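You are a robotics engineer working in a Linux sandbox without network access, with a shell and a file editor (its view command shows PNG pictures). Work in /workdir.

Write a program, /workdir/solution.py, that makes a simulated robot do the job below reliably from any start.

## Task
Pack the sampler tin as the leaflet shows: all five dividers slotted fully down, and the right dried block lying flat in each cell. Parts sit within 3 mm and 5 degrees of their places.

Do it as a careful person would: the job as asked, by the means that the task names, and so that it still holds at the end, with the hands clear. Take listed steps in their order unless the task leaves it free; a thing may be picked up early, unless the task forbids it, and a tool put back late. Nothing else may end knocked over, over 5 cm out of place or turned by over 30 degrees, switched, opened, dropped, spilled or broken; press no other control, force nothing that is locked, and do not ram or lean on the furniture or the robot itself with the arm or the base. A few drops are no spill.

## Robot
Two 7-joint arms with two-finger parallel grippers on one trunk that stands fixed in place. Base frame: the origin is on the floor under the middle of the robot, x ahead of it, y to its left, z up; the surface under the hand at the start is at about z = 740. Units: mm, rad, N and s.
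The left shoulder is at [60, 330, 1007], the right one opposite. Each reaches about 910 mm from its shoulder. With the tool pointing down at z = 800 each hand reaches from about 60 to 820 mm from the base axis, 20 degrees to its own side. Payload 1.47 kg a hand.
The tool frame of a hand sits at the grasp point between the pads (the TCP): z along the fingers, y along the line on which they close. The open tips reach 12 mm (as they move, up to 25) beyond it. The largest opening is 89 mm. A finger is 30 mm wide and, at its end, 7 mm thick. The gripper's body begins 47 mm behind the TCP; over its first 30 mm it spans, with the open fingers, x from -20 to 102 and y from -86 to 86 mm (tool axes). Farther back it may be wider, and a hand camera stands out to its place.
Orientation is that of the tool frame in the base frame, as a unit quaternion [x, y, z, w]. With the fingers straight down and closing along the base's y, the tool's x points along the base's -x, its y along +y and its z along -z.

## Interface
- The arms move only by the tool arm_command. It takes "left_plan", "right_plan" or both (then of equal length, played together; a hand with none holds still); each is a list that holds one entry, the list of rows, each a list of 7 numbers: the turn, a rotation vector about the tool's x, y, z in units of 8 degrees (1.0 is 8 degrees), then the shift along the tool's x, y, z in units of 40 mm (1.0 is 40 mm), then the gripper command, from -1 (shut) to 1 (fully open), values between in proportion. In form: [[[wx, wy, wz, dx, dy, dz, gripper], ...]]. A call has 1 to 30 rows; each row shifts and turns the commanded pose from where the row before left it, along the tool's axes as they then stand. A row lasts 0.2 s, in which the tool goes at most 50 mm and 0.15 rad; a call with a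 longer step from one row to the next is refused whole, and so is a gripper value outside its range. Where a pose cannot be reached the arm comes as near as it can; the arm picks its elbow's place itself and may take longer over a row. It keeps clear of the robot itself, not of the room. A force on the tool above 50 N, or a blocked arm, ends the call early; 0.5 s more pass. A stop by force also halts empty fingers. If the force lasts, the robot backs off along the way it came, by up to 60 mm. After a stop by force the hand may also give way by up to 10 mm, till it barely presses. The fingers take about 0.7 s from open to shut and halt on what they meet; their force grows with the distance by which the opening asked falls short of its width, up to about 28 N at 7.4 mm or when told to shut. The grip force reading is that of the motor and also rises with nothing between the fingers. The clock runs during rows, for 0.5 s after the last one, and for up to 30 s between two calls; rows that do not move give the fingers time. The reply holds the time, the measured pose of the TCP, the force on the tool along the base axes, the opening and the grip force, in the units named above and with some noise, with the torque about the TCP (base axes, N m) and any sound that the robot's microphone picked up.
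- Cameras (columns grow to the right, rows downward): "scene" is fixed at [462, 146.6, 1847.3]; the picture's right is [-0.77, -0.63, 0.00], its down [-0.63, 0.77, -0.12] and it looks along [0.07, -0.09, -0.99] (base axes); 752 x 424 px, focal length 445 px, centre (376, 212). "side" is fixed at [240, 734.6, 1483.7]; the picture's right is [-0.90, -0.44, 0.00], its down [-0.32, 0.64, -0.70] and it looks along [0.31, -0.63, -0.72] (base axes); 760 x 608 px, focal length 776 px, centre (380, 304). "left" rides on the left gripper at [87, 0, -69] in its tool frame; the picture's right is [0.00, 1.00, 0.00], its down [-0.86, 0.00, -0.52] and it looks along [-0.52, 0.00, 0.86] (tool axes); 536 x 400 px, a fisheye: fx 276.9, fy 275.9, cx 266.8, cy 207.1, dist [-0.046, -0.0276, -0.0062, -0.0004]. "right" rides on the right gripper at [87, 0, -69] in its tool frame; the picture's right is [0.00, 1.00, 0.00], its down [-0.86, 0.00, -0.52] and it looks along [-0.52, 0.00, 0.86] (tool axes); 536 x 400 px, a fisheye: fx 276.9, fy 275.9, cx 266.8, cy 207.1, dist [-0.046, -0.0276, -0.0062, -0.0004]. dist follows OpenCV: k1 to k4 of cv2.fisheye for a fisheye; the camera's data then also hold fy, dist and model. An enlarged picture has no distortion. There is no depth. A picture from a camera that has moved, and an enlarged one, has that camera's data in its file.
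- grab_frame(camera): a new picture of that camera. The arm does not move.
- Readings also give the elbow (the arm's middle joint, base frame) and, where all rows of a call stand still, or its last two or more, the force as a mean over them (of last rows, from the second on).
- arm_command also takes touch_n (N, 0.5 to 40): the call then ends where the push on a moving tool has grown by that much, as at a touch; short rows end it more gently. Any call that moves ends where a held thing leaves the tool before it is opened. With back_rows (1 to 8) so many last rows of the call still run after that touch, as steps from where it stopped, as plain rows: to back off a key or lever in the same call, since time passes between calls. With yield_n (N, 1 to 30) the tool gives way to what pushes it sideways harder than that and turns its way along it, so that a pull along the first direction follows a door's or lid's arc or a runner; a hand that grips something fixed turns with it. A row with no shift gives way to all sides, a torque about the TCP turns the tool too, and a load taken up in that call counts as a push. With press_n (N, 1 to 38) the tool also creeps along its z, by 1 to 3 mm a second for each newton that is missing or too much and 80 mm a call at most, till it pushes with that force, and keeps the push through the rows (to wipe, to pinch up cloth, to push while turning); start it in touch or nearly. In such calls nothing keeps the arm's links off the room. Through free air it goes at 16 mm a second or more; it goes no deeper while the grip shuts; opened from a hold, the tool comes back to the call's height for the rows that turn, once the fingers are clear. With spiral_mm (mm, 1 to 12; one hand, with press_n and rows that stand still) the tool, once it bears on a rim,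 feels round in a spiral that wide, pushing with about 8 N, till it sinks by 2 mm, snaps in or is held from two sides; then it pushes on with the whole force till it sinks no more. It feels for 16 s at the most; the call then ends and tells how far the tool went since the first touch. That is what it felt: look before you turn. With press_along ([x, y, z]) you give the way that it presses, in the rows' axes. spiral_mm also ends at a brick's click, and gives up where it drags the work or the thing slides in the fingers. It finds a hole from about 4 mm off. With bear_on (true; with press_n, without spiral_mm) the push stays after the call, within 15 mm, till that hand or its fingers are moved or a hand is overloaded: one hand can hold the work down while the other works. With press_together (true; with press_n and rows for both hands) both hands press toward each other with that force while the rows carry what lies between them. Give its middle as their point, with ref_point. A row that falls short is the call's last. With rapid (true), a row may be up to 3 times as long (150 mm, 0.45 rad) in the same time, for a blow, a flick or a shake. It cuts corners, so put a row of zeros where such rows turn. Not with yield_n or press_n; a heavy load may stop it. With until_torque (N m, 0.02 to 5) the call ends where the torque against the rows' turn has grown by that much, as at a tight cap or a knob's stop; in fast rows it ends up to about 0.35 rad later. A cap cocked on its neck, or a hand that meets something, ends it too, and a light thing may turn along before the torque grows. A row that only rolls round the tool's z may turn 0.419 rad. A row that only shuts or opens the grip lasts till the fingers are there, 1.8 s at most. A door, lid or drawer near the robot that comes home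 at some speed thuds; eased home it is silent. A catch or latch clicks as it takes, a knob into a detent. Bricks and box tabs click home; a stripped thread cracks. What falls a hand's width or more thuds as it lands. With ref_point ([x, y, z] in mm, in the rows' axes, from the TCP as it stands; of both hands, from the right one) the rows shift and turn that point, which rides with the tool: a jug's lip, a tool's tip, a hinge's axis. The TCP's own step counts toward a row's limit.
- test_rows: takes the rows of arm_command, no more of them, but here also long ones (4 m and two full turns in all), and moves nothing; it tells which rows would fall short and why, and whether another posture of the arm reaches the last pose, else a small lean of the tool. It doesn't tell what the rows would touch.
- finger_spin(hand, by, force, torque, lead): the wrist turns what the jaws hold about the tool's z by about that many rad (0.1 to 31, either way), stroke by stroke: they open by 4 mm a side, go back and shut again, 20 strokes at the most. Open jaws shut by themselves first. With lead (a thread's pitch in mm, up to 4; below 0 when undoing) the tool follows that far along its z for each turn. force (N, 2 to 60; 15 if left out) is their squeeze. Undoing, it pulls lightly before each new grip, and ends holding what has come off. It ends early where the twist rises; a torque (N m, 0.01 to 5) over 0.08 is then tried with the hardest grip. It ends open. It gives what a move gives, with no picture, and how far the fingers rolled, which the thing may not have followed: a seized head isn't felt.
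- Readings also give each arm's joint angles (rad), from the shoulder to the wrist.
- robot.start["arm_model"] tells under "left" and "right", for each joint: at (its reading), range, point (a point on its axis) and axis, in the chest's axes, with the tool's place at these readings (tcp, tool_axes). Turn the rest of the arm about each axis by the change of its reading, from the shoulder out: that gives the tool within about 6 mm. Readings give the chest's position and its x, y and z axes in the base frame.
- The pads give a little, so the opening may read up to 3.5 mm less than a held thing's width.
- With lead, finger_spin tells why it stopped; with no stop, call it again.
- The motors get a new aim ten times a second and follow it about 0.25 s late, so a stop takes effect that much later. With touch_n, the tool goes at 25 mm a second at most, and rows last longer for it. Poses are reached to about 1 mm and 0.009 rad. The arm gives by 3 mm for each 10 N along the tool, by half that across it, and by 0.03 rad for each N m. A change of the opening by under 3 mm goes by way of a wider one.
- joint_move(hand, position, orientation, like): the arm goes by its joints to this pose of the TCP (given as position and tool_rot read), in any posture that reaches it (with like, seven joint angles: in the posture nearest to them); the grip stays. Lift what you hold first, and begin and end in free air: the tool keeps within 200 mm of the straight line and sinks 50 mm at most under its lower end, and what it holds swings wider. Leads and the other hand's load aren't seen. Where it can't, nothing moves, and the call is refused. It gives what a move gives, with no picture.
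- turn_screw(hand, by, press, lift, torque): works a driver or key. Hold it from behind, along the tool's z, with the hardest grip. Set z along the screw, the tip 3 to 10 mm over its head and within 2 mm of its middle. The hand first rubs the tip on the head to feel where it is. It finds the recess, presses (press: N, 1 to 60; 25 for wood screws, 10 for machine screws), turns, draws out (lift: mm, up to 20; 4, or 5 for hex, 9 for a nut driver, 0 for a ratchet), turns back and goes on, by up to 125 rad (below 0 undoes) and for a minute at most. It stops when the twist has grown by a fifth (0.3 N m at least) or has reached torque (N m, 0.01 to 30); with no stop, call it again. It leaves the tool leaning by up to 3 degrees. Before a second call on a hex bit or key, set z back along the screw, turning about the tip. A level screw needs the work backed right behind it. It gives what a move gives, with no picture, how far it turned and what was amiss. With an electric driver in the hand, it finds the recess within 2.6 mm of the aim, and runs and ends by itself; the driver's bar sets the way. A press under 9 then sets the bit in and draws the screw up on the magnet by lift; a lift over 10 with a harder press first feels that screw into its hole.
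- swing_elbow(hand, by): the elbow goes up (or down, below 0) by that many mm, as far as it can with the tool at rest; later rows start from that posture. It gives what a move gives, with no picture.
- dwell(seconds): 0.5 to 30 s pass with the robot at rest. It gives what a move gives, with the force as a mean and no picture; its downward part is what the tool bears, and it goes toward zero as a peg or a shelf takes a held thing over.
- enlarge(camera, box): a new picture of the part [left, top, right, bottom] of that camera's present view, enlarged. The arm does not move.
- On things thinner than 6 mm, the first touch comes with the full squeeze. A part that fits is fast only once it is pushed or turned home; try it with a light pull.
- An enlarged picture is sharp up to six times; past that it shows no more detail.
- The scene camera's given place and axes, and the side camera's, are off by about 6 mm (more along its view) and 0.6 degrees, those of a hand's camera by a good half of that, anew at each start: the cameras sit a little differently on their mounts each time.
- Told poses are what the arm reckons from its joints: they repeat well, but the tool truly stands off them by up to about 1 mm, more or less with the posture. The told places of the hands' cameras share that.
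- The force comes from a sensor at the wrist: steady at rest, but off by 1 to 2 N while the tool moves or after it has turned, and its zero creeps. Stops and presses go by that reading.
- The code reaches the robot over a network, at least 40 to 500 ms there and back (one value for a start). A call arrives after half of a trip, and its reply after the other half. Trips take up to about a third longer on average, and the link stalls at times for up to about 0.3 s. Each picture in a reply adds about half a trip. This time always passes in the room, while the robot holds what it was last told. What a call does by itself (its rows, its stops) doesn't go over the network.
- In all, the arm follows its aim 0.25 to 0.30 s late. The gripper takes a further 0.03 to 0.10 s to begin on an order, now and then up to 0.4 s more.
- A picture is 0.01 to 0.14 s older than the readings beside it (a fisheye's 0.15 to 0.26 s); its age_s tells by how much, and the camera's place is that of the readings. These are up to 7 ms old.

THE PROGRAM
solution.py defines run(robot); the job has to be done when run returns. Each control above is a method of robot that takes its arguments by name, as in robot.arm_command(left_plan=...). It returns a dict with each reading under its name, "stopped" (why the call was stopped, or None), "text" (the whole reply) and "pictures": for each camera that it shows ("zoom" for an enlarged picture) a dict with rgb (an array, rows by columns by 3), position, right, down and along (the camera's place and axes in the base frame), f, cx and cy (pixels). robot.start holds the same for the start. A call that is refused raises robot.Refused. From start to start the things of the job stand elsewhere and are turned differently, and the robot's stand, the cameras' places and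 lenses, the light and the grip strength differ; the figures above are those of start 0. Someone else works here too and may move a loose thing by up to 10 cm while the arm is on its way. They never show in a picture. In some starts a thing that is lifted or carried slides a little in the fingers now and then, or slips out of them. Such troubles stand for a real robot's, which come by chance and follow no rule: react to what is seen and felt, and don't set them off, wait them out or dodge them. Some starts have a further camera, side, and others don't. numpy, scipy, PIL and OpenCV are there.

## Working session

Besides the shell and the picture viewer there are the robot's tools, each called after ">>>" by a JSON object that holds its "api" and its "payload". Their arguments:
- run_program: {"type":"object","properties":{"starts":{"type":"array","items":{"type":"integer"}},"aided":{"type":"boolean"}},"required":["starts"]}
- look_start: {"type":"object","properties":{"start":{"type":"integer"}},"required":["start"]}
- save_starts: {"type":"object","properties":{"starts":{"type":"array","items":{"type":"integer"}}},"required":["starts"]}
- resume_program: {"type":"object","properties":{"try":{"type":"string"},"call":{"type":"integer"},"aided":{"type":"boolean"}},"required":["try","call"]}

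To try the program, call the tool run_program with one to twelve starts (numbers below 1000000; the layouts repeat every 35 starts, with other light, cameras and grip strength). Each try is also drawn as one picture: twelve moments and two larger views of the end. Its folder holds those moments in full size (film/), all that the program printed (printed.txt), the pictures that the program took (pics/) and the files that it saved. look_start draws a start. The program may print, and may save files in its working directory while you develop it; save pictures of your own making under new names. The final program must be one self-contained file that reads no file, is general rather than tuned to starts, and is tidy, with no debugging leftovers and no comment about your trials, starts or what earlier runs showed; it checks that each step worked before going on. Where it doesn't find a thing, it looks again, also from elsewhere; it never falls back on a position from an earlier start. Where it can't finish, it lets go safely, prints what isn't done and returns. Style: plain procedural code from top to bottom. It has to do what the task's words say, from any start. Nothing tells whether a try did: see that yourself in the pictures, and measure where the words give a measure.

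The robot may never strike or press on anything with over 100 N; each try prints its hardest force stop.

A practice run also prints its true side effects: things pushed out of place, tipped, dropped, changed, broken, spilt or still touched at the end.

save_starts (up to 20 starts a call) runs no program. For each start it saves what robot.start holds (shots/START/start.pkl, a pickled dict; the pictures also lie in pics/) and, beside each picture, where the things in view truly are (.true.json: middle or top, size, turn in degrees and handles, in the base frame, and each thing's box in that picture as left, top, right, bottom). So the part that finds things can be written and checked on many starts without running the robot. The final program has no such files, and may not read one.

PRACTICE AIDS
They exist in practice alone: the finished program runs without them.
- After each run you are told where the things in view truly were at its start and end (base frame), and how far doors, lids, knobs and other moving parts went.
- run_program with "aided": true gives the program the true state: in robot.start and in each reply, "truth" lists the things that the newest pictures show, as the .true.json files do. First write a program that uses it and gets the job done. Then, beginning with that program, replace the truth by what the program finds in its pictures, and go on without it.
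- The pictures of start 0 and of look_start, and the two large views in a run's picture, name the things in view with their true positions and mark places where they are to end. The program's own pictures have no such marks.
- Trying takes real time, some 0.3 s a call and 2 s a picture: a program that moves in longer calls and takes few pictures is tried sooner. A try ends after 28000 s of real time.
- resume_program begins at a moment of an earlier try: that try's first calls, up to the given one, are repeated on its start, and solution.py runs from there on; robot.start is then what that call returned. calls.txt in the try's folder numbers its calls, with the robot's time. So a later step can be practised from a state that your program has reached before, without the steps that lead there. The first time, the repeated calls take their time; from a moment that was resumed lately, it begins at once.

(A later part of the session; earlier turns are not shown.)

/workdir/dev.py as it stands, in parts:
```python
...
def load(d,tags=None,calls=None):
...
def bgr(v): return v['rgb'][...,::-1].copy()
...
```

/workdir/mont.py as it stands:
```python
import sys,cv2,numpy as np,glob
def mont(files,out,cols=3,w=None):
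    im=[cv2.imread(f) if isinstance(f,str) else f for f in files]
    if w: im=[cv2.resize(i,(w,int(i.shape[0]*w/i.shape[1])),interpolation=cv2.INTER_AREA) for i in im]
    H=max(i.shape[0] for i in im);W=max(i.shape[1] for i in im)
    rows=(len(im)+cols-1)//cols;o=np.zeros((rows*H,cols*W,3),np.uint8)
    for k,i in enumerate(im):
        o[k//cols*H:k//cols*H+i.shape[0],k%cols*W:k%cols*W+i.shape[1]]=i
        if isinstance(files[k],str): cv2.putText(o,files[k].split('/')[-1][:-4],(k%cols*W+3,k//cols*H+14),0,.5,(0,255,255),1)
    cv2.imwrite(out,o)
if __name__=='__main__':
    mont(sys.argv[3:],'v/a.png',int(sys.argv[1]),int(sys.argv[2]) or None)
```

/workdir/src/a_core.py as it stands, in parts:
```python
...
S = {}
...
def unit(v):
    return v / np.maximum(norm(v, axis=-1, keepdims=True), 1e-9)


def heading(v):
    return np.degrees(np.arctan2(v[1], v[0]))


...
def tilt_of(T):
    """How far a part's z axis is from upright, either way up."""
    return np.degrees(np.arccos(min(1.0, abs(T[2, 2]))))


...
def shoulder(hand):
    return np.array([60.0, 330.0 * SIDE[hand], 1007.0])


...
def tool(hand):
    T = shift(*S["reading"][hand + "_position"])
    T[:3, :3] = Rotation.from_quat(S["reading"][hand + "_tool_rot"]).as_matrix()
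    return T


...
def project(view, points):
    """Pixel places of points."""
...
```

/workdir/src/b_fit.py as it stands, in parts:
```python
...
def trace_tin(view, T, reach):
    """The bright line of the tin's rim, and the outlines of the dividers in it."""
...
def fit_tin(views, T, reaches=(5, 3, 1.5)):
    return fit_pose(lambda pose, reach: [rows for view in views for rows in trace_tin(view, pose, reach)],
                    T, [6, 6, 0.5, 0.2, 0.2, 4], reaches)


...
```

>>> {"api": "run_program", "payload": {"starts": [1,14], "aided": true}}

```text
start 1: the program crashed; ended at 1166 s after 932 calls; force stops 0; side effects: none; picture: runs/010_start1/film.png
truly, at the start (base frame, mm): sampler tin middle [657.0, 58.0, 758.0], turned 179.0 degrees; long divider middle [596.0, 336.0, 758.0], turned -85.0 degrees; long divider middle [641.0, 340.0, 758.0], turned -85.0 degrees; short divider middle [686.0, 344.0, 758.0], turned -85.0 degrees; short divider middle [731.0, 348.0, 758.0], turned -85.0 degrees; short divider middle [775.0, 352.0, 758.0], turned -85.0 degrees; dried beef block middle [612.0, -117.0, 771.0], turned -88.0 degrees; dried beef block middle [612.0, -189.0, 771.0], turned -89.0 degrees; dried beef block middle [612.0, -261.0, 771.0], turned -93.0 degrees; dried beef block middle [628.0, -383.0, 763.0], turned 93.0 degrees; dried strawberry block middle [686.0, -117.0, 771.0], turned -91.0 degrees; dried strawberry block middle [686.0, -189.0, 771.0], turned -90.0 degrees; dried corn block middle [686.0, -261.0, 771.0], turned -86.0 degrees; dried corn block middle [686.0, -333.0, 771.0], turned -93.0 degrees; dried corn block middle [760.0, -117.0, 771.0], turned -93.0 degrees; dried corn block middle [760.0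, -189.0, 771.0], turned -93.0 degrees
truly, at the end (base frame, mm): sampler tin middle [656.0, 58.0, 758.0], turned 178.0 degrees; long divider middle [658.0, 83.0, 760.0], turned 178.0 degrees; long divider middle [655.0, 33.0, 760.0], turned 178.0 degrees; short divider middle [656.0, 58.0, 760.0], turned 87.0 degrees; short divider middle [706.0, 56.0, 760.0], turned -93.0 degrees; short divider middle [606.0, 60.0, 760.0], turned 85.0 degrees; dried beef block middle [735.0, 106.0, 765.0], turned -93.0 degrees; dried beef block middle [632.0, 59.0, 765.0], turned 177.0 degrees; dried beef block middle [682.0, 57.0, 765.0], turned -93.0 degrees; dried beef block middle [579.0, 11.0, 765.0], turned 87.0 degrees; dried strawberry block middle [686.0, -117.0, 771.0], turned -91.0 degrees; dried strawberry block middle [686.0, -189.0, 771.0], turned -90.0 degrees; dried corn block middle [580.0, 61.0, 765.0], turned 87.0 degrees; dried corn block middle [634.0, 109.0, 765.0], turned 177.0 degrees; dried corn block middle [681.0, 13.0, 770.0], turned -172.0 degrees; dried corn block middle [732.0, 55.0, 765.0], turned -92.0 degrees
Traceback (most recent call last):
  File "solution.py", line 1019, in pack
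    guess = carry(kind, pose, place)
  File "solution.py", line 959, in carry
    return relay(kind, pose, block_grips(60))
  File "solution.py", line 1075, in g
    try: r = f(*a, **k)
             ~^^^^^^^^^
  File "solution.py", line 948, in relay
    pick_up(kind, pose, plan)
    ~~~~~~~^^^^^^^^^^^^^^^^^^
  File "solution.py", line 1075, in g
    try: r = f(*a, **k)
             ~^^^^^^^^^
  File "solution.py", line 865, in pick_up
    raise Trouble(f"the fingers met something beside the {kind}")
<run_path>.Trouble: the fingers met something beside the corn

During handling of the above exception, another exception occurred:

Traceback (most recent call last):
  File "solution.py", line 1103, in run
    try: _run(robot)
         ~~~~^^^^^^^
  File "solution.py", line 1038, in run
    pack(kind, place)
    ~~~~^^^^^^^^^^^^^
  File "solution.py", line 1023, in pack
    clear_hands()
    ~~~~~~~~~~~^^
  File "solution.py", line 1005, in clear_hands
    straighten(hand)
    ~~~~~~~~~~^^^^^^
  File "solution.py", line 279, in straighten
    S["reading"] = S["robot"].joint_move(hand=hand, position=T[:3, 3].tolist(),
                   ~~~~~~~~~~~~~~~~~~~~~^^^^^^^^^^^^^^^^^^^^^^^^^^^^^^^^^^^^^^^
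  File "solution.py", line 1048, in f
    r = getattr(s.robot, n)(**k)
Refused: it found no way there; nothing moved

start 14: the program ran to its end; ended at 1115 s after 846 calls; force stops 0; side effects: none; picture: runs/010_start14/film.png
truly, at the start (base frame, mm): sampler tin middle [616.0, 110.0, 758.0], turned -2.0 degrees; long divider middle [531.0, 425.0, 758.0], turned -60.0 degrees; long divider middle [570.0, 448.0, 758.0], turned -60.0 degrees; short divider middle [609.0, 471.0, 758.0], turned -60.0 degrees; short divider middle [648.0, 493.0, 758.0], turned -60.0 degrees; short divider middle [687.0, 516.0, 758.0], turned -60.0 degrees; dried beef block middle [562.0, -17.0, 771.0], turned -88.0 degrees; dried beef block middle [562.0, -89.0, 771.0], turned -89.0 degrees; dried beef block middle [562.0, -161.0, 771.0], turned -93.0 degrees; dried beef block middle [562.0, -233.0, 771.0], turned -88.0 degrees; dried strawberry block middle [636.0, -17.0, 771.0], turned -91.0 degrees; dried strawberry block middle [636.0, -89.0, 771.0], turned -90.0 degrees; dried corn block middle [636.0, -161.0, 771.0], turned -86.0 degrees; dried corn block middle [636.0, -233.0, 771.0], turned -93.0 degrees; dried corn block middle [710.0, -17.0, 771.0], turned -93.0 degrees; dried corn block middle [710.0, -89.0, 771.0], turned -93.0 degrees
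truly, at the end (base frame, mm): sampler tin middle [618.0, 111.0, 758.0], turned -3.0 degrees; long divider middle [620.0, 136.0, 760.0], turned -3.0 degrees; long divider middle [618.0, 86.0, 760.0], turned -3.0 degrees; short divider middle [619.0, 111.0, 760.0], turned -93.0 degrees; short divider middle [669.0, 109.0, 760.0], turned -93.0 degrees; short divider middle [569.0, 114.0, 760.0], turned -93.0 degrees; dried beef block middle [697.0, 158.0, 765.0], turned -3.0 degrees; dried beef block middle [541.0, 65.0, 765.0], turned -94.0 degrees; dried beef block middle [645.0, 110.0, 765.0], turned -93.0 degrees; dried beef block middle [593.0, 113.0, 765.0], turned -93.0 degrees; dried strawberry block middle [692.0, 58.0, 765.0], turned -3.0 degrees; dried strawberry block middle [545.0, 166.0, 765.0], turned -92.0 degrees; dried corn block middle [596.0, 163.0, 765.0], turned -93.0 degrees; dried corn block middle [543.0, 115.0, 765.0], turned -4.0 degrees; dried corn block middle [642.0, 59.0, 765.0], turned -93.0 degrees; dried corn block middle [693.0, 108.0, 765.0], turned 178.0 degrees
```

```bash
cd /workdir && wc -l src/*; grep -n "^def " solution.py | awk '{print $2}' | cut -d'(' -f1 | sort | uniq -d; grep -v "fit_tin inspect\|close_on" runs/010_start1/log.txt | cut -c1-125 | sed 's/  */ /g' | head -125
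```

```text
  367 src/a_core.py
  261 src/b_fit.py
  108 src/c_find.py
   49 src/collect.py
  233 src/d_handle.py
   72 src/e_main.py
   64 src/z_dev.py
 1154 total
run
seated
 4 6 fit_mount 1.0 [-0.4 0.1 -1.3 0. -0. -0.1]
 8 13 fit_mount 1.0 [-1.5 4.1 7.7 0. 0. 0.1]
 15 21 find_leaflet (array([1081.6, 61.8, 744.7]), 61)
 44 55 fit_tin measure_tin 1.0 [-0.3 0.7 -0.1] ERR [0.5 0.4 0.7] -0.6 tilt 0.0/0
 44 55 survey 2 3 4 2 4 2
 50 72 fit_divider long divider 0.93 [596.5 335.7 758.3] ERR [ 0.5 -0.3 0.3] 0.2 tilt 0.0/0
 50 72 pick_up long divider left cost 0.1 lean 0 off 0 tilt 0
 64 93 fit_tin put_in 1.0 [0.4 0.3 0. ] ERR [0.9 0.6 0.7] -0.6 tilt 0.1/0
 81 115 fit_divider long divider 0.94 [658.6 83.5 761. ] ERR [ 0.6 -0.5 1. ] 0.0 tilt 0.0/0
 SEATED long divider [ 0.2 -0.3 0.4 0.2 0. -0.1]
 87 123 fit_divider long divider 0.93 [641.5 339.8 758.1] ERR [ 0.5 -0.2 0.1] 0.1 tilt 0.0/0
 87 123 pick_up long divider left cost 0.1 lean 0 off 0 tilt 0
 101 142 fit_tin put_in 0.98 [ 0.4 -0.3 -0. ] ERR [1. 0.6 0.5] 0.0 tilt 0.1/0
 ! 104 put_in stopped in row 10 (left hand): the force on the tool changed (794.7, 0.7)
 ! 105 put_in stopped in row 5 (left hand): it sank and bears again, or is (784.7, 1.5)
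 115 163 fit_divider long divider 0.93 [657.6 33.6 761. ] ERR [ 0.6 -0.4 1. ] 0.3 tilt 0.1/0
 SEATED long divider [0.3 0.3 0.5 0. 0.1 0.2]
 121 171 fit_divider short divider 0.98 [686.4 343.9 756.5] ERR [ 0.4 -0.1 -1.5] 0.2 tilt 0.2/0
 121 171 pick_up short divider left cost 0.2 lean 0 off 0 tilt 0
 133 190 fit_tin put_in 0.93 [0.3 0. 0.2] ERR [1.4 0.3 0.6] 0.2 tilt 0.2/0
 146 208 fit_divider short divider 1.0 [658.1 58.5 759.8] ERR [ 0.1 0.5 -0.2] -0.0 tilt 0.1/0
 SEATED short divider [ 0. 0. -0.9 0. 0.2 -0.2]
 152 217 fit_divider short divider 0.98 [731.3 348.4 756.8] ERR [ 0.3 0.4 -1.2] 0.1 tilt 0.1/0
 152 217 pick_up short divider left cost 0.6 lean 5 off 0 tilt 5
 168 239 fit_tin put_in 0.97 [ 0.6 -0. -0. ] ERR [1.7 0.4 0.7] 0.2 tilt 0.2/0
 185 262 fit_divider short divider 1.0 [708.7 57. 760.3] ERR [0.7 1. 0.3] 0.1 tilt 0.0/0
 SEATED short divider [ 0.2 -0.2 -0.1 -0.1 0.3 0.1]
 191 271 fit_divider short divider 0.99 [776. 352.5 756.8] ERR [ 0. 0.5 -1.2] 0.1 tilt 0.0/0
 191 271 pick_up short divider left cost 2.2 lean 0 off 0 tilt 3
 203 293 fit_tin put_in 0.96 [-0.4 -0.2 0.3] ERR [0.2 0.2 0.7] 0.3 tilt 0.2/0
 ! 208 put_in stopped in row 11 (left hand): the force on the tool changed (782.4, 0.7)
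 218 313 fit_divider short divider 1.0 [608.1 59.9 760. ] ERR [ 0.1 -0.1 0. ] 0.2 tilt 0.0/0
 SEATED short divider [ 0. 0. -0.6 0.1 0.1 0.1]
 230 323 fit_block beef 0.99 [ 612.3 -117.1 771.6] ERR [ 0.3 -0.1 0.6] -0.5 tilt 0.9/0
 230 323 pick_up beef left cost 1.1 lean 5 off 0 tilt 5
 246 344 fit_tin put_in 0.93 [ 0.9 0.9 -0.2] ERR [1. 1.1 0.7] -0.1 tilt 0.2/0
 267 364 fit_block beef 0.9 [737. 107.4 765.7] ERR [1. 0.4 0.7] -0.2 tilt 1.8/0
 SEATED beef [ 1.2 0.8 -0.6 0.2 -1.7 -0.2]
 279 375 fit_block beef 0.99 [ 612.5 -188.9 771.7] ERR [0.5 0.1 0.7] 0.5 tilt 0.1/0
 279 375 pick_up beef right cost 1.1 lean 5 off 0 tilt 5
 294 399 fit_tin put_in 0.98 [-1. -0.5 0.1] ERR [-0.3 0.6 0.3] 0.0 tilt 0.2/0
 313 417 fit_block beef 0.98 [633.8 59.2 764.6] ERR [ 0.8 -0.8 -0.4] -0.6 tilt 1.8/0
 SEATED beef [ 1.9 0.2 -0.4 0.2 -1.8 -0.8]
 325 428 fit_block beef 1.0 [ 611.3 -261. 771. ] ERR [-0.7 0. -0. ] -0.1 tilt 0.7/0
 325 428 pick_up beef right cost 1.4 lean 10 off 0 tilt 10
 337 445 fit_tin put_in 0.96 [ 0.8 0.4 -0.1] ERR [-0.2 0.7 0.2] 0.1 tilt 0.2/0
 358 464 fit_block beef 0.91 [682.6 57.3 764.6] ERR [-0.4 -0.7 -0.4] 0.0 tilt 0.9/0
 SEATED beef [ 0.2 -0.1 -0.4 -0.1 0.8 -0.1]
 370 478 fit_block beef 0.99 [ 627.6 -382.7 763.9] ERR [-0.4 0.3 0.9] -0.0 tilt 31.5/32
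 370 478 pick_up beef right cost 0.6 lean 0 off 0 tilt 32
 384 497 fit_tin put_in 0.87 [-0.6 -0. -0.2] ERR [-1.3 0.3 -0.5] -0.0 tilt 0.1/0
 405 516 fit_block beef 0.97 [580.7 10.7 765.2] ERR [-0.3 -0.3 0.2] 0.1 tilt 0.3/0
 SEATED beef [ 0.9 0.5 0.2 -0.2 -0.3 -0.1]
 417 531 fit_block pea 0.99 [ 718.2 -406.8 756.1] 
 417 531 pick_up pea right cost 4.0 lean 20 off 0 tilt 20
trying again: the pea has moved
 455 576 fit_tin measure_tin 0.87 [ 1.8 0.4 -0.3] ERR [0.4 0.4 0.8] -0.1 tilt 0.3/0
 455 576 survey 0 0 0 2 4 2
 467 592 fit_block pea 0.99 [ 760.2 -260.4 771.2] 
 467 592 pick_up pea right cost 4.6 lean 20 off 0 tilt 20
 482 618 fit_tin put_in 0.92 [-0.5 0.4 0.1] ERR [-0.1 0.9 0.2] 0.0 tilt 0.2/0
 503 640 fit_block pea 0.95 [684.9 107.8 765.5] 
 SEATED pea [ 0.6 -0.4 0.3 -0.5 -4.2 0.3]
 515 654 fit_block pea 0.99 [ 795.1 -431.3 755.8] 
 515 654 pick_up pea right cost 3.1 lean 15 off 0 tilt 15
 531 675 fit_tin put_in 0.88 [-0.2 -0.5 0.2] ERR [-0.7 0.4 -0. ] 0.3 tilt 0.1/0
 554 697 fit_block pea 0.96 [630.6 8.6 765. ] 
 SEATED pea [ 0.3 -0.1 0. -0.1 -1. 0.3]
 566 711 fit_block corn 0.99 [ 685.5 -333. 771.5] ERR [-0.5 0. 0.5] -0.6 tilt 0.9/0
 566 711 pick_up corn right cost 2.4 lean 10 off 0 tilt 10
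 582 736 fit_tin put_in 0.88 [ 0.5 0.6 -0.1] ERR [-0.5 0.7 -0. ] 0.1 tilt 0.2/0
 603 758 fit_block corn 0.87 [633.9 109.6 764.9] ERR [-0.1 -0.4 -0.1] 0.7 tilt 0.6/0
 SEATED corn [-0.1 -0. -0.5 -0.6 -0.6 0.6]
 615 770 fit_block corn 1.0 [ 685.3 -260.8 772.1] ERR [-0.7 0.2 1.1] -0.4 tilt 0.7/0
 615 770 pick_up corn right cost 1.8 lean 0 off 0 tilt 0
 629 794 fit_tin put_in 0.94 [-0.4 0.1 0.2] ERR [-0.9 0.6 0.8] 0.2 tilt 0.4/0
 650 815 fit_block corn 0.98 [581.1 61.1 765.1] ERR [0.1 0.1 0.1] 0.3 tilt 1.1/0
 SEATED corn [-0.7 0.5 -0.8 -0.2 0.8 0. ]
 662 828 fit_block corn 0.99 [ 759.4 -188.8 771.4] ERR [-0.6 0.2 0.4] -0.3 tilt 0.9/0
 662 828 pick_up corn right cost 4.5 lean 20 off 0 tilt 20
 674 845 fit_tin put_in 0.88 [0.8 0.3 0.1] ERR [-0.2 0.5 0.3] 0.3 tilt 0.2/0
 693 862 fit_block corn 0.95 [732.8 56.1 764.8] ERR [-0.2 0.1 -0.2] -0.3 tilt 1.3/0
 SEATED corn [-0.1 -0.1 -0.5 -0.4 -1.3 -0.6]
 705 875 fit_block corn 1.0 [ 759.2 -116.8 770.9] ERR [-0.8 0.2 -0.1] 0.3 tilt 1.2/0
 705 875 pick_up corn right cost 2.4 lean 10 off 0 tilt 10
 723 897 fit_tin put_in 0.93 [-0.2 0.4 -0.1] ERR [-0.5 0.9 0.7] 0.2 tilt 0.1/0
 ! 724 put_in stopped in row 1 (right hand): the held thing left the tool; (866.1, 0.3)
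trying again: stopped in row 1 (right hand): the held thing left the tool; the commanded pose is now the measured one
 757 932 fit_tin measure_tin 0.72 [ 0.8 -0.2 -0.3] ERR [0.2 0.7 1.2] -0.0 tilt 0.1/0
 757 932 survey 0 0 0 0 1 2
 769 947 fit_block corn 0.98 [684.6 13.7 770.8] ERR [ 0.6 -0.3 0.8] -17.5 tilt 88.9/90
 UNSEATED corn [ 2.7 6.2 4.2 89.1 -0.7 1.4]
 769 947 relay
 769 947 pick_up corn left cost 93.6 lean 40 off 0 tilt 51
 ! 775 pick_up stopped in row 5 (left hand): the force on the tool changed (802.0, -0.3)
trying again: the fingers met something beside the corn
 808 995 fit_tin measure_tin 0.68 [-0.5 0.3 -0.1] ERR [-0.2 1. 1.4] -0.0 tilt 0.2/0
 808 995 fit_tin measure_tin 0.68 [ 1.4 -0.3 -0.6] ERR [-0. 1. 0.8] -0.1 tilt 0.0/0
 808 995 survey 0 0 0 0 1 2
 820 1012 fit_block corn 0.98 [684. 13.7 771.3] ERR [ 1. -0.3 1.3] -9.2 tilt 89.2/90
 UNSEATED corn [ 2.4 6.4 5. 89.4 -0.6 1.8]
 820 1012 relay
 820 1012 pick_up corn right cost 115.6 lean 40 off 0 tilt 49
 ! 829 pick_up stopped in row 6 (right hand): the force on the tool changed (794.7, 0.1)
trying again: the fingers met something beside the corn
 862 1071 fit_tin measure_tin 0.71 [-1.7 -0.1 -0.4] ERR [0.5 0.5 1.3] -0.4 tilt 0.4/0
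 862 1071 survey 0 0 0 0 1 2
 874 1089 fit_block corn 0.98 [682.2 13. 770.9] ERR [1.2 0. 0.9] -8.9 tilt 89.1/90
 UNSEATED corn [ 2.1 6.2 4.1 89.5 -0.9 1.7]
 874 1089 relay
 874 1089 pick_up corn left cost 102.4 lean 50 off 0 tilt 41
 ! 878 pick_up stopped in row 5 (left hand): the force on the tool changed (802.9, 0.5)
trying again: the fingers met something beside the corn
 911 1134 fit_tin measure_tin 0.72 [-0.5 0.2 0.1] ERR [0.5 0.3 1.4] -0.4 tilt 0.6/0
 911 1134 survey 0 0 0 0 1 2
 923 1151 fit_block corn 0.97 [682.2 13.3 771.5] ERR [1.2 0.3 1.5] -9.2 tilt 89.2/90
 UNSEATED corn [ 2. 6.4 4.4 89.7 -0.9 1.3]
 923 1151 relay
 923 1151 pick_up corn left cost 101.4 lean 40 off 0 tilt 51
 ! 927 pick_up stopped in row 5 (left hand): the force on the tool changed (799.9, 0.0)
trying again: the fingers met something beside the corn
Traceback (most recent call last):
 File "solution.py", line 1019, in pack
 guess = carry(kind, pose, place)
 File "solution.py", line 959, in carry
```

```bash
cd /workdir && mv src/collect.py ./collect_old.py; ls runs/010_start14 | head -20; du -sh runs/010_start14; grep  "SEATED\|!\|again\|relay" runs/010_start14/log.txt | cut -c1-125 | sed 's/  */ /g'; grep fit_tin runs/010_start14/log.txt | tail -8; cat > t1.py <<'E'
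from dev import *
L=pickle.load(open('runs/010_start1/log.pkl','rb'))
o=[]
for v in load('runs/010_start1',calls=(757,723)):
    S.update(L[v['call']-1][2]['state']);sh,T=fit_tin([v],S['tin']);im=cv2.resize(bgr(v),None,fx=2,fy=2,interpolation=cv2.INTER_CUBIC)
    for f in trace_tin(v,T,1.5):
        for r in f: cv2.circle(im,np.int32(project(v,r[:3]+r[3:6]*r[6])*2),1,(255,255,0) if r[7]>.5 else (255,0,255),-1)
    o.append(im[:620,150:920])
mont(o,'v/a.png',2)
E
python t1.py
```

```text
calls.txt
film
film.png
log.pkl
log.txt
pics
printed.txt
solution.py
164M	runs/010_start14
 ! 67 put_in stopped in row 9 (left hand): the force on the tool changed (795.4, 0.9)
 ! 68 put_in stopped in row 5 (left hand): it sank and bears again, or is (784.8, 2.0)
 SEATED long divider [ 0. -0.7 -0.1 0.1 0.1 0.1]
 ! 101 put_in stopped in row 10 (left hand): the force on the tool changed (793.4, 0.1)
 ! 102 put_in stopped in row 5 (left hand): it sank and bears again, or is (782.3, 0.7)
 SEATED long divider [ 0.4 0.3 0.1 -0.2 0.1 0.1]
 SEATED short divider [ 0.2 -0.6 -1.6 0.1 0.3 0.1]
 ! 166 put_in stopped in row 11 (left hand): the force on the tool changed (789.3, -0.8)
 SEATED short divider [ 0.3 0.2 -0.5 -0.1 0.3 0.4]
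 SEATED short divider [ 0.2 -0.8 -1.3 0.1 0.2 0.2]
 SEATED beef [ 0.8 0.3 -0.1 -0.5 -1.7 0. ]
 SEATED beef [ 0.4 0.7 -0.2 0.4 -1.7 -0.1]
 SEATED beef [ 0.8 0.8 0.4 0.3 -1.8 -0.6]
 SEATED beef [ 0.9 0.5 -0.2 0.1 -1.4 -0.7]
 SEATED pea [ 1.2 -0.1 0.2 -0.2 -2.9 0.5]
 SEATED pea [ 0.7 0.5 -0.2 0.8 -2.7 1.4]
 SEATED corn [-0.4 0.1 -0.3 -0.6 -3.1 -0.4]
 SEATED corn [-0.1 0.3 0.2 0.3 -3.6 -0.6]
 SEATED corn [-0.8 -0.2 -0. -0.4 -1.1 0.3]
 SEATED corn [ 0.7 -0.2 0.1 -0. -2.4 -0.4]
 SEATED strawberry [-2.6 1.3 -0.6 -0.3 2.7 0.2]
 ! 743 pick_up stopped in row 9 (right hand): the arm was blocked (forearm (931.7, 0.1)
trying again: stopped in row 9 (right hand): the arm was blocked (forearm on something outside); the commanded pose is now th
 ! 748 stopped (right hand): the arm was blocked (forearm on someth
 ! 749 survey stopped in row 3 (right hand): the arm was blocked (forearm (956.6, -0.3)
trying again: stopped in row 3 (right hand): the arm was blocked (forearm on something outside); the commanded pose is now th
 ! 754 stopped (right hand): the arm was blocked (forearm on someth
 ! 755 survey stopped in row 2 (right hand): the arm was blocked (forearm (975.2, 0.0)
trying again: stopped in row 2 (right hand): the arm was blocked (forearm on something outside); the commanded pose is now th
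 ! 760 stopped (right hand): the arm was blocked (forearm on someth
 ! 761 survey stopped in row 2 (right hand): the arm was blocked (forearm (993.5, -0.2)
trying again: stopped in row 2 (right hand): the arm was blocked (forearm on something outside); the commanded pose is now th
 SEATED strawberry [ 0.6 0.5 -0.8 0.8 2.1 0.1]
 638  849 fit_tin inspect 0.86 [-0.5 -0.1  0. ] ERR [0.8 0.9 0.6] 0.1 tilt 0.2/0
 662  881 fit_tin put_in 0.79 [ 0.1  0.  -0.1] ERR [0.9 0.9 0.8] 0.0 tilt 0.2/0
 683  903 fit_tin inspect 0.81 [-0.1 -0.3  0. ] ERR [0.8 0.6 1. ] 0.0 tilt 0.2/0
 711  941 fit_tin put_in 0.87 [-1.3  0.5 -0. ] ERR [-0.4  1.2  0.9] -0.0 tilt 0.2/0
 730  964 fit_tin inspect 0.74 [ 0.7 -0.6  0.1] ERR [0.3 0.6 1.3] 0.1 tilt 0.1/0
 794 1040 fit_tin measure_tin 0.83 [0.2 0.1 0. ] ERR [0.5 0.6 1.2] 0.1 tilt 0.1/0
 822 1084 fit_tin put_in 0.89 [1.7 0.3 0.1] ERR [2.3 0.8 1.2] 0.2 tilt 0.1/0
 841 1105 fit_tin inspect 0.86 [-0.9 -0.7  0.1] ERR [1.3 0.2 1.5] 0.3 tilt 0.1/0
```

View /workdir/v/a.png

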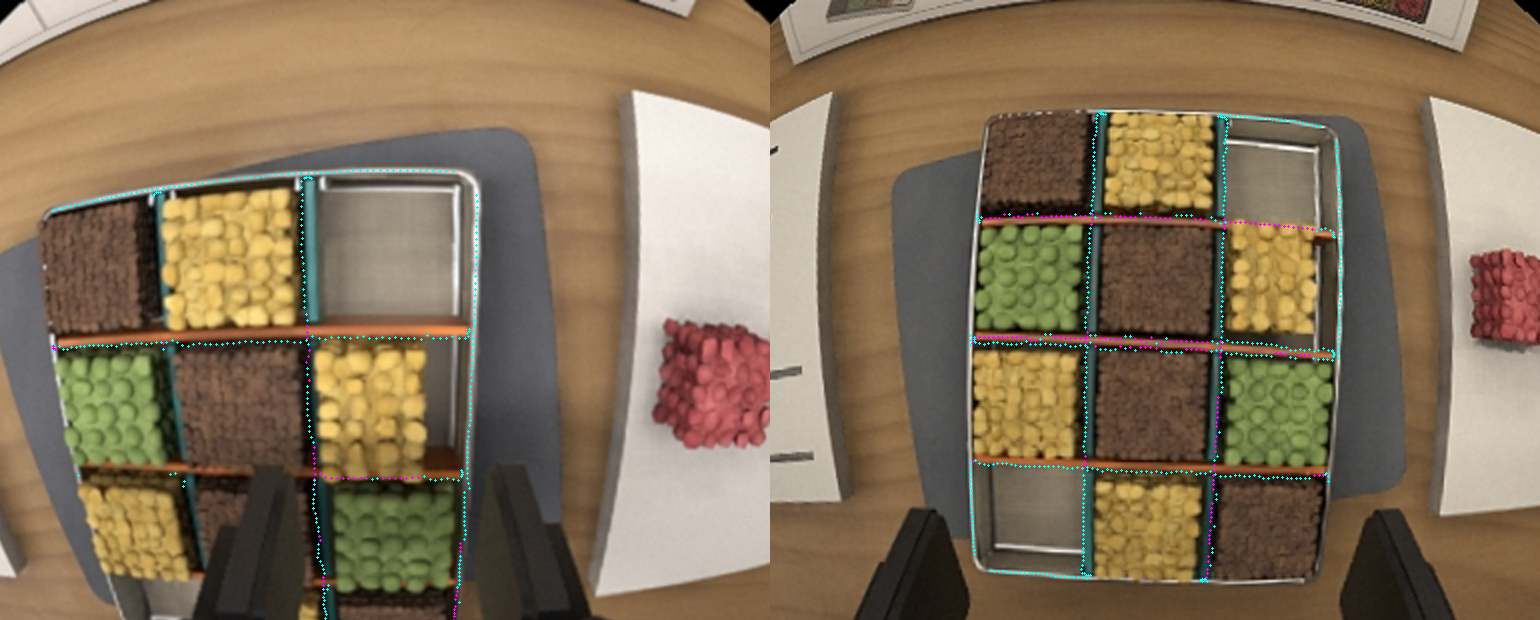

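```bash
cd /workdir && cat > t2.py <<'E'
from dev import *
L=pickle.load(open(sys.argv[1]+'/log.pkl','rb'))
h=sys.argv[2];last=None
for i,(n,k,r,t) in enumerate(L):
    if 'left_position' not in r: continue
    S['reading']=r;T=tool(h);e=np.array(r[h+'_elbow'])-shoulder(h);w=unit(T[:3,3]-247*T[:3,2]-shoulder(h))
    side=e@unit(np.cross([0,0,1],w))
    if last is None or abs(side-last)>45 or n=='joint_move' or 738<i<744: print(i+1,n[:5],t,T[:3,3].round(),round(heading(T[:3,0])),round(tilt_of(T)),'elbow',np.round(r[h+'_elbow']),round(side),np.round(r[h+'_joint angles'],1));last=side
E
python t2.py runs/010_start14 right | sed 's/  */ /g' | tail -32;python t2.py runs/010_start1 right | sed 's/  */ /g' | tail -12
```

```text
1 joint [ 432. -166. 1019.] -180 0 elbow [ 90. -419. 1289.] -94 [ 1.4 -0.4 -0.9 2.1 -0.3 1.3 -2.4]
5 joint [ 380. -400. 990.] 0 0 elbow [ -36. -329. 1289.] -20 [-0.1 -0.5 -0.1 2.4 -0.1 1.2 -0.2]
320 arm_c pick_up [ 379. -400. 989.] 0 0 elbow [ -46. -408. 1274.] -99 [ 0.4 -0.6 -0.5 2.4 -0.3 1.3 0.1]
398 arm_c inspect [ 630. -294. 871.] 20 12 elbow [ 200. -274. 1263.] 51 [ 0.6 0.4 -0.6 2. 0.4 0.7 -0.6]
406 arm_c inspect [ 605. -278. 853.] -40 30 elbow [ 155. -172. 1241.] 125 [ 1.3 0.6 -1.1 2.2 0.2 0.4 0.9]
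421 arm_c put_in [640. 160. 865.] -3 20 elbow [ 231. -105. 1102.] 39 [ 1. 1.1 -0.6 0.9 0.3 1. 0.7]
443 arm_c inspect [567. 160. 847.] 0 30 elbow [ 136. -90. 1165.] 88 [ 1.4 0.9 -0.7 1.5 0.2 0.6 0.8]
459 arm_c pick_up [ 711. -160. 830.] 93 0 elbow [ 304. -251. 1159.] 15 [ 0.3 0.9 -0.1 1.2 0.1 1.1 -1.4]
490 arm_c inspect [553. 48. 859.] -20 18 elbow [ 148. -141. 1220.] 76 [ 1.3 0.6 -0.7 1.7 0.1 0.8 1. ]
510 arm_c pick_up [ 637. -163. 829.] 94 10 elbow [ 254. -271. 1225.] 17 [ 0.3 0.6 -0.1 1.7 0.3 0.9 -1.6]
537 arm_c inspect [558. 150. 859.] -20 18 elbow [ 170. -97. 1156.] 65 [ 1.2 0.9 -0.6 1.2 0.2 1. 1.1]
553 arm_c inspect [ 564. -206. 855.] -40 30 elbow [ 116. -171. 1252.] 117 [ 1.5 0.5 -1.2 2.3 -0. 0.4 1.2]
557 arm_c pick_up [ 636. -232. 828.] -4 0 elbow [ 241. -233. 1223.] 65 [ 0.6 0.6 -0.5 1.7 0.4 0.9 -0. ]
568 arm_c put_in [546. 116. 866.] 87 0 elbow [ 227. -156. 1182.] 15 [ 0.8 0.8 -0.2 1.2 0.1 1.2 -0.8]
586 arm_c inspect [505. 101. 860.] -20 18 elbow [ 119. -123. 1213.] 85 [ 1.5 0.7 -0.7 1.7 0.2 0.8 1.1]
594 arm_c inspect [672. -71. 865.] 20 18 elbow [ 230. -217. 1224.] 37 [ 0.7 0.6 -0.3 1.7 0.3 0.6 -0.1]
602 arm_c inspect [643. -78. 850.] -20 36 elbow [ 157. -131. 1205.] 110 [ 1.3 0.7 -0.9 1.9 0. 0.3 1. ]
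606 arm_c pick_up [709. -97. 831.] 87 20 elbow [ 308. -282. 1165.] -10 [ 0.2 0.8 0.1 1.3 0.3 1. -1.4]
631 arm_c inspect [652. 73. 858.] 0 18 elbow [ 227. -145. 1170.] 44 [ 0.9 0.8 -0.4 1.3 0.1 0.8 0.6]
647 arm_c inspect [644. -6. 850.] -20 36 elbow [ 167. -122. 1191.] 91 [ 1.3 0.8 -0.8 1.7 -0.1 0.5 1.2]
651 arm_c pick_up [706. -15. 828.] -2 10 elbow [ 281. -181. 1140.] 29 [ 0.7 0.9 -0.3 1.1 0.2 1. 0.4]
692 arm_c inspect [568. -78. 849.] -21 36 elbow [ 126. -172. 1251.] 81 [ 1.4 0.5 -0.9 2.2 -0.5 0.3 1.4]
696 arm_c pick_up [636. -90. 828.] 89 5 elbow [ 265. -258. 1211.] -6 [ 0.3 0.6 0.1 1.6 0.1 0.9 -1.2]
723 arm_c inspect [508. 152. 858.] -20 18 elbow [ 156. -118. 1193.] 49 [ 1.2 0.7 -0.5 1.4 0. 0.9 1.2]
740 dwell inspect [567. -5. 849.] -20 36 elbow [ 126. -144. 1230.] 84 [ 1.4 0.6 -0.8 2. -0.3 0.5 1.4]
743 arm_c pick_up [ 465. -217. 932.] -8 17 elbow [ 75. -428. 1288.] -96 [ 1.3 -0.4 -0.9 2.5 -0.7 0.9 1. ]
744 arm_c let_go [ 465. -218. 932.] -8 17 elbow [ 75. -429. 1287.] -97 [ 1.3 -0.4 -0.9 2.5 -0.7 0.9 1. ]
748 joint [ 465. -218. 953.] -7 17 elbow [ 64. -425. 1289.] -89 [ 1.2 -0.4 -0.8 2.4 -0.7 0.9 1. ]
754 joint [ 472. -235. 976.] -5 18 elbow [ 51. -426. 1289.] -87 [ 1.1 -0.4 -0.7 2.4 -0.6 0.9 0.9]
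760 joint [ 472. -248. 995.] -4 18 elbow [ 36. -424. 1288.] -82 [ 1. -0.5 -0.6 2.4 -0.6 1. 0.8]
766 joint [ 380. -400. 990.] 0 0 elbow [ -37. -328. 1288.] -19 [-0.1 -0.5 -0.1 2.4 -0.1 1.2 -0.2]
846 joint [ 382. -400. 990.] 0 0 elbow [ -36. -331. 1289.] -22 [-0.1 -0.5 -0.1 2.4 -0.1 1.2 -0.2]
740 dwell survey [597. -59. 983.] 0 24 elbow [ 160. -289. 1284.] -18 [ 0.2 0.2 0.3 1.9 -0.4 0.7 0.8]
742 arm_c survey [ 380. -399. 990.] 1 1 elbow [ -38. -333. 1288.] -24 [-0.1 -0.5 -0.1 2.4 -0.1 1.2 -0.2]
743 arm_c survey [ 381. -399. 990.] 0 0 elbow [ -37. -333. 1289.] -24 [-0.1 -0.5 -0.1 2.4 -0.1 1.2 -0.2]
744 dwell survey [ 381. -399. 991.] 0 0 elbow [ -37. -333. 1289.] -24 [-0.1 -0.5 -0.1 2.4 -0.1 1.2 -0.2]
780 joint [ 381. -399. 990.] 0 0 elbow [ -36. -333. 1289.] -24 [-0.1 -0.5 -0.1 2.4 -0.1 1.2 -0.2]
787 arm_c survey [ 462. -168. 984.] 1 24 elbow [ -7. -331. 1297.] 31 [ 0.2 -0.4 0.2 2.5 -0.1 0.6 0.5]
790 arm_c survey [596. -12. 984.] 0 24 elbow [ 181. -279. 1274.] -30 [ 0.2 0.3 0.4 1.8 -0.5 0.8 0.9]
834 joint [ 380. -400. 990.] 0 0 elbow [ -39. -328. 1288.] -19 [-0.1 -0.5 -0.1 2.4 -0.1 1.2 -0.2]
841 arm_c survey [ 421. -171. 982.] 0 24 elbow [ -50. -337. 1283.] 51 [ 0.2 -0.5 0.3 2.6 -0.1 0.7 0.5]
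844 arm_c survey [601. 28. 981.] 0 24 elbow [ 209. -268. 1257.] -45 [ 0.2 0.4 0.5 1.6 -0.6 0.9 1. ]
851 arm_c survey [ 380. -400. 990.] -1 0 elbow [ -33. -310. 1289.] 0 [-0.2 -0.5 -0. 2.4 0. 1.2 -0.2]
883 joint [ 380. -400. 990.] -1 0 elbow [ -33. -310. 1289.] 0 [-0.2 -0.5 -0. 2.4 0. 1.2 -0.2]
```

```bash
cd /workdir && ls runs/010_start14/film shots/14/pics; python - <<'E'
import pickle
L=pickle.load(open('/workdir/runs/010_start14/log.pkl','rb'))
print(L[742][2]['text'][:330]);print([ (k,v) for k,v in L[742][2].items() if k.startswith('right') and 'force' in k or 'sound' in k])
E
```

```text
runs/010_start14/film:
00_0s.png
01_36s.png
02_81s.png
03_122s.png
04_178s.png
05_250s.png
06_393s.png
07_538s.png
08_703s.png
09_823s.png
10_963s.png
11_1115s.png

shots/14/pics:
000_left.json
000_left.png
000_left.true.json
000_right.json
000_right.png
000_right.true.json
000_scene.json
000_scene.png
000_scene.true.json
000_side.json
000_side.png
000_side.true.json
t: 981.7
left_position: [380.4, 400.3, 990.7]
left_tool_rot: [1.0, 0.002, 0.001, 0.0]
left_contact_force: [0.2, 0.4, -0.1]
left_moment: [-0.03, 0.03, 0.02]
left_finger_gap: 88.9
left_finger_force: 0.0
left_joint angles: [2.318, 0.586, -2.635, 2.435, 0.288, 1.244, -0.482]
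left_elbow: [-5.1, 222.0, 1277.0]
right_position: [465.0, 
[('right_contact_force', [0.0, 0.2, 0.1]), ('right_finger_force', 0.1)]
```

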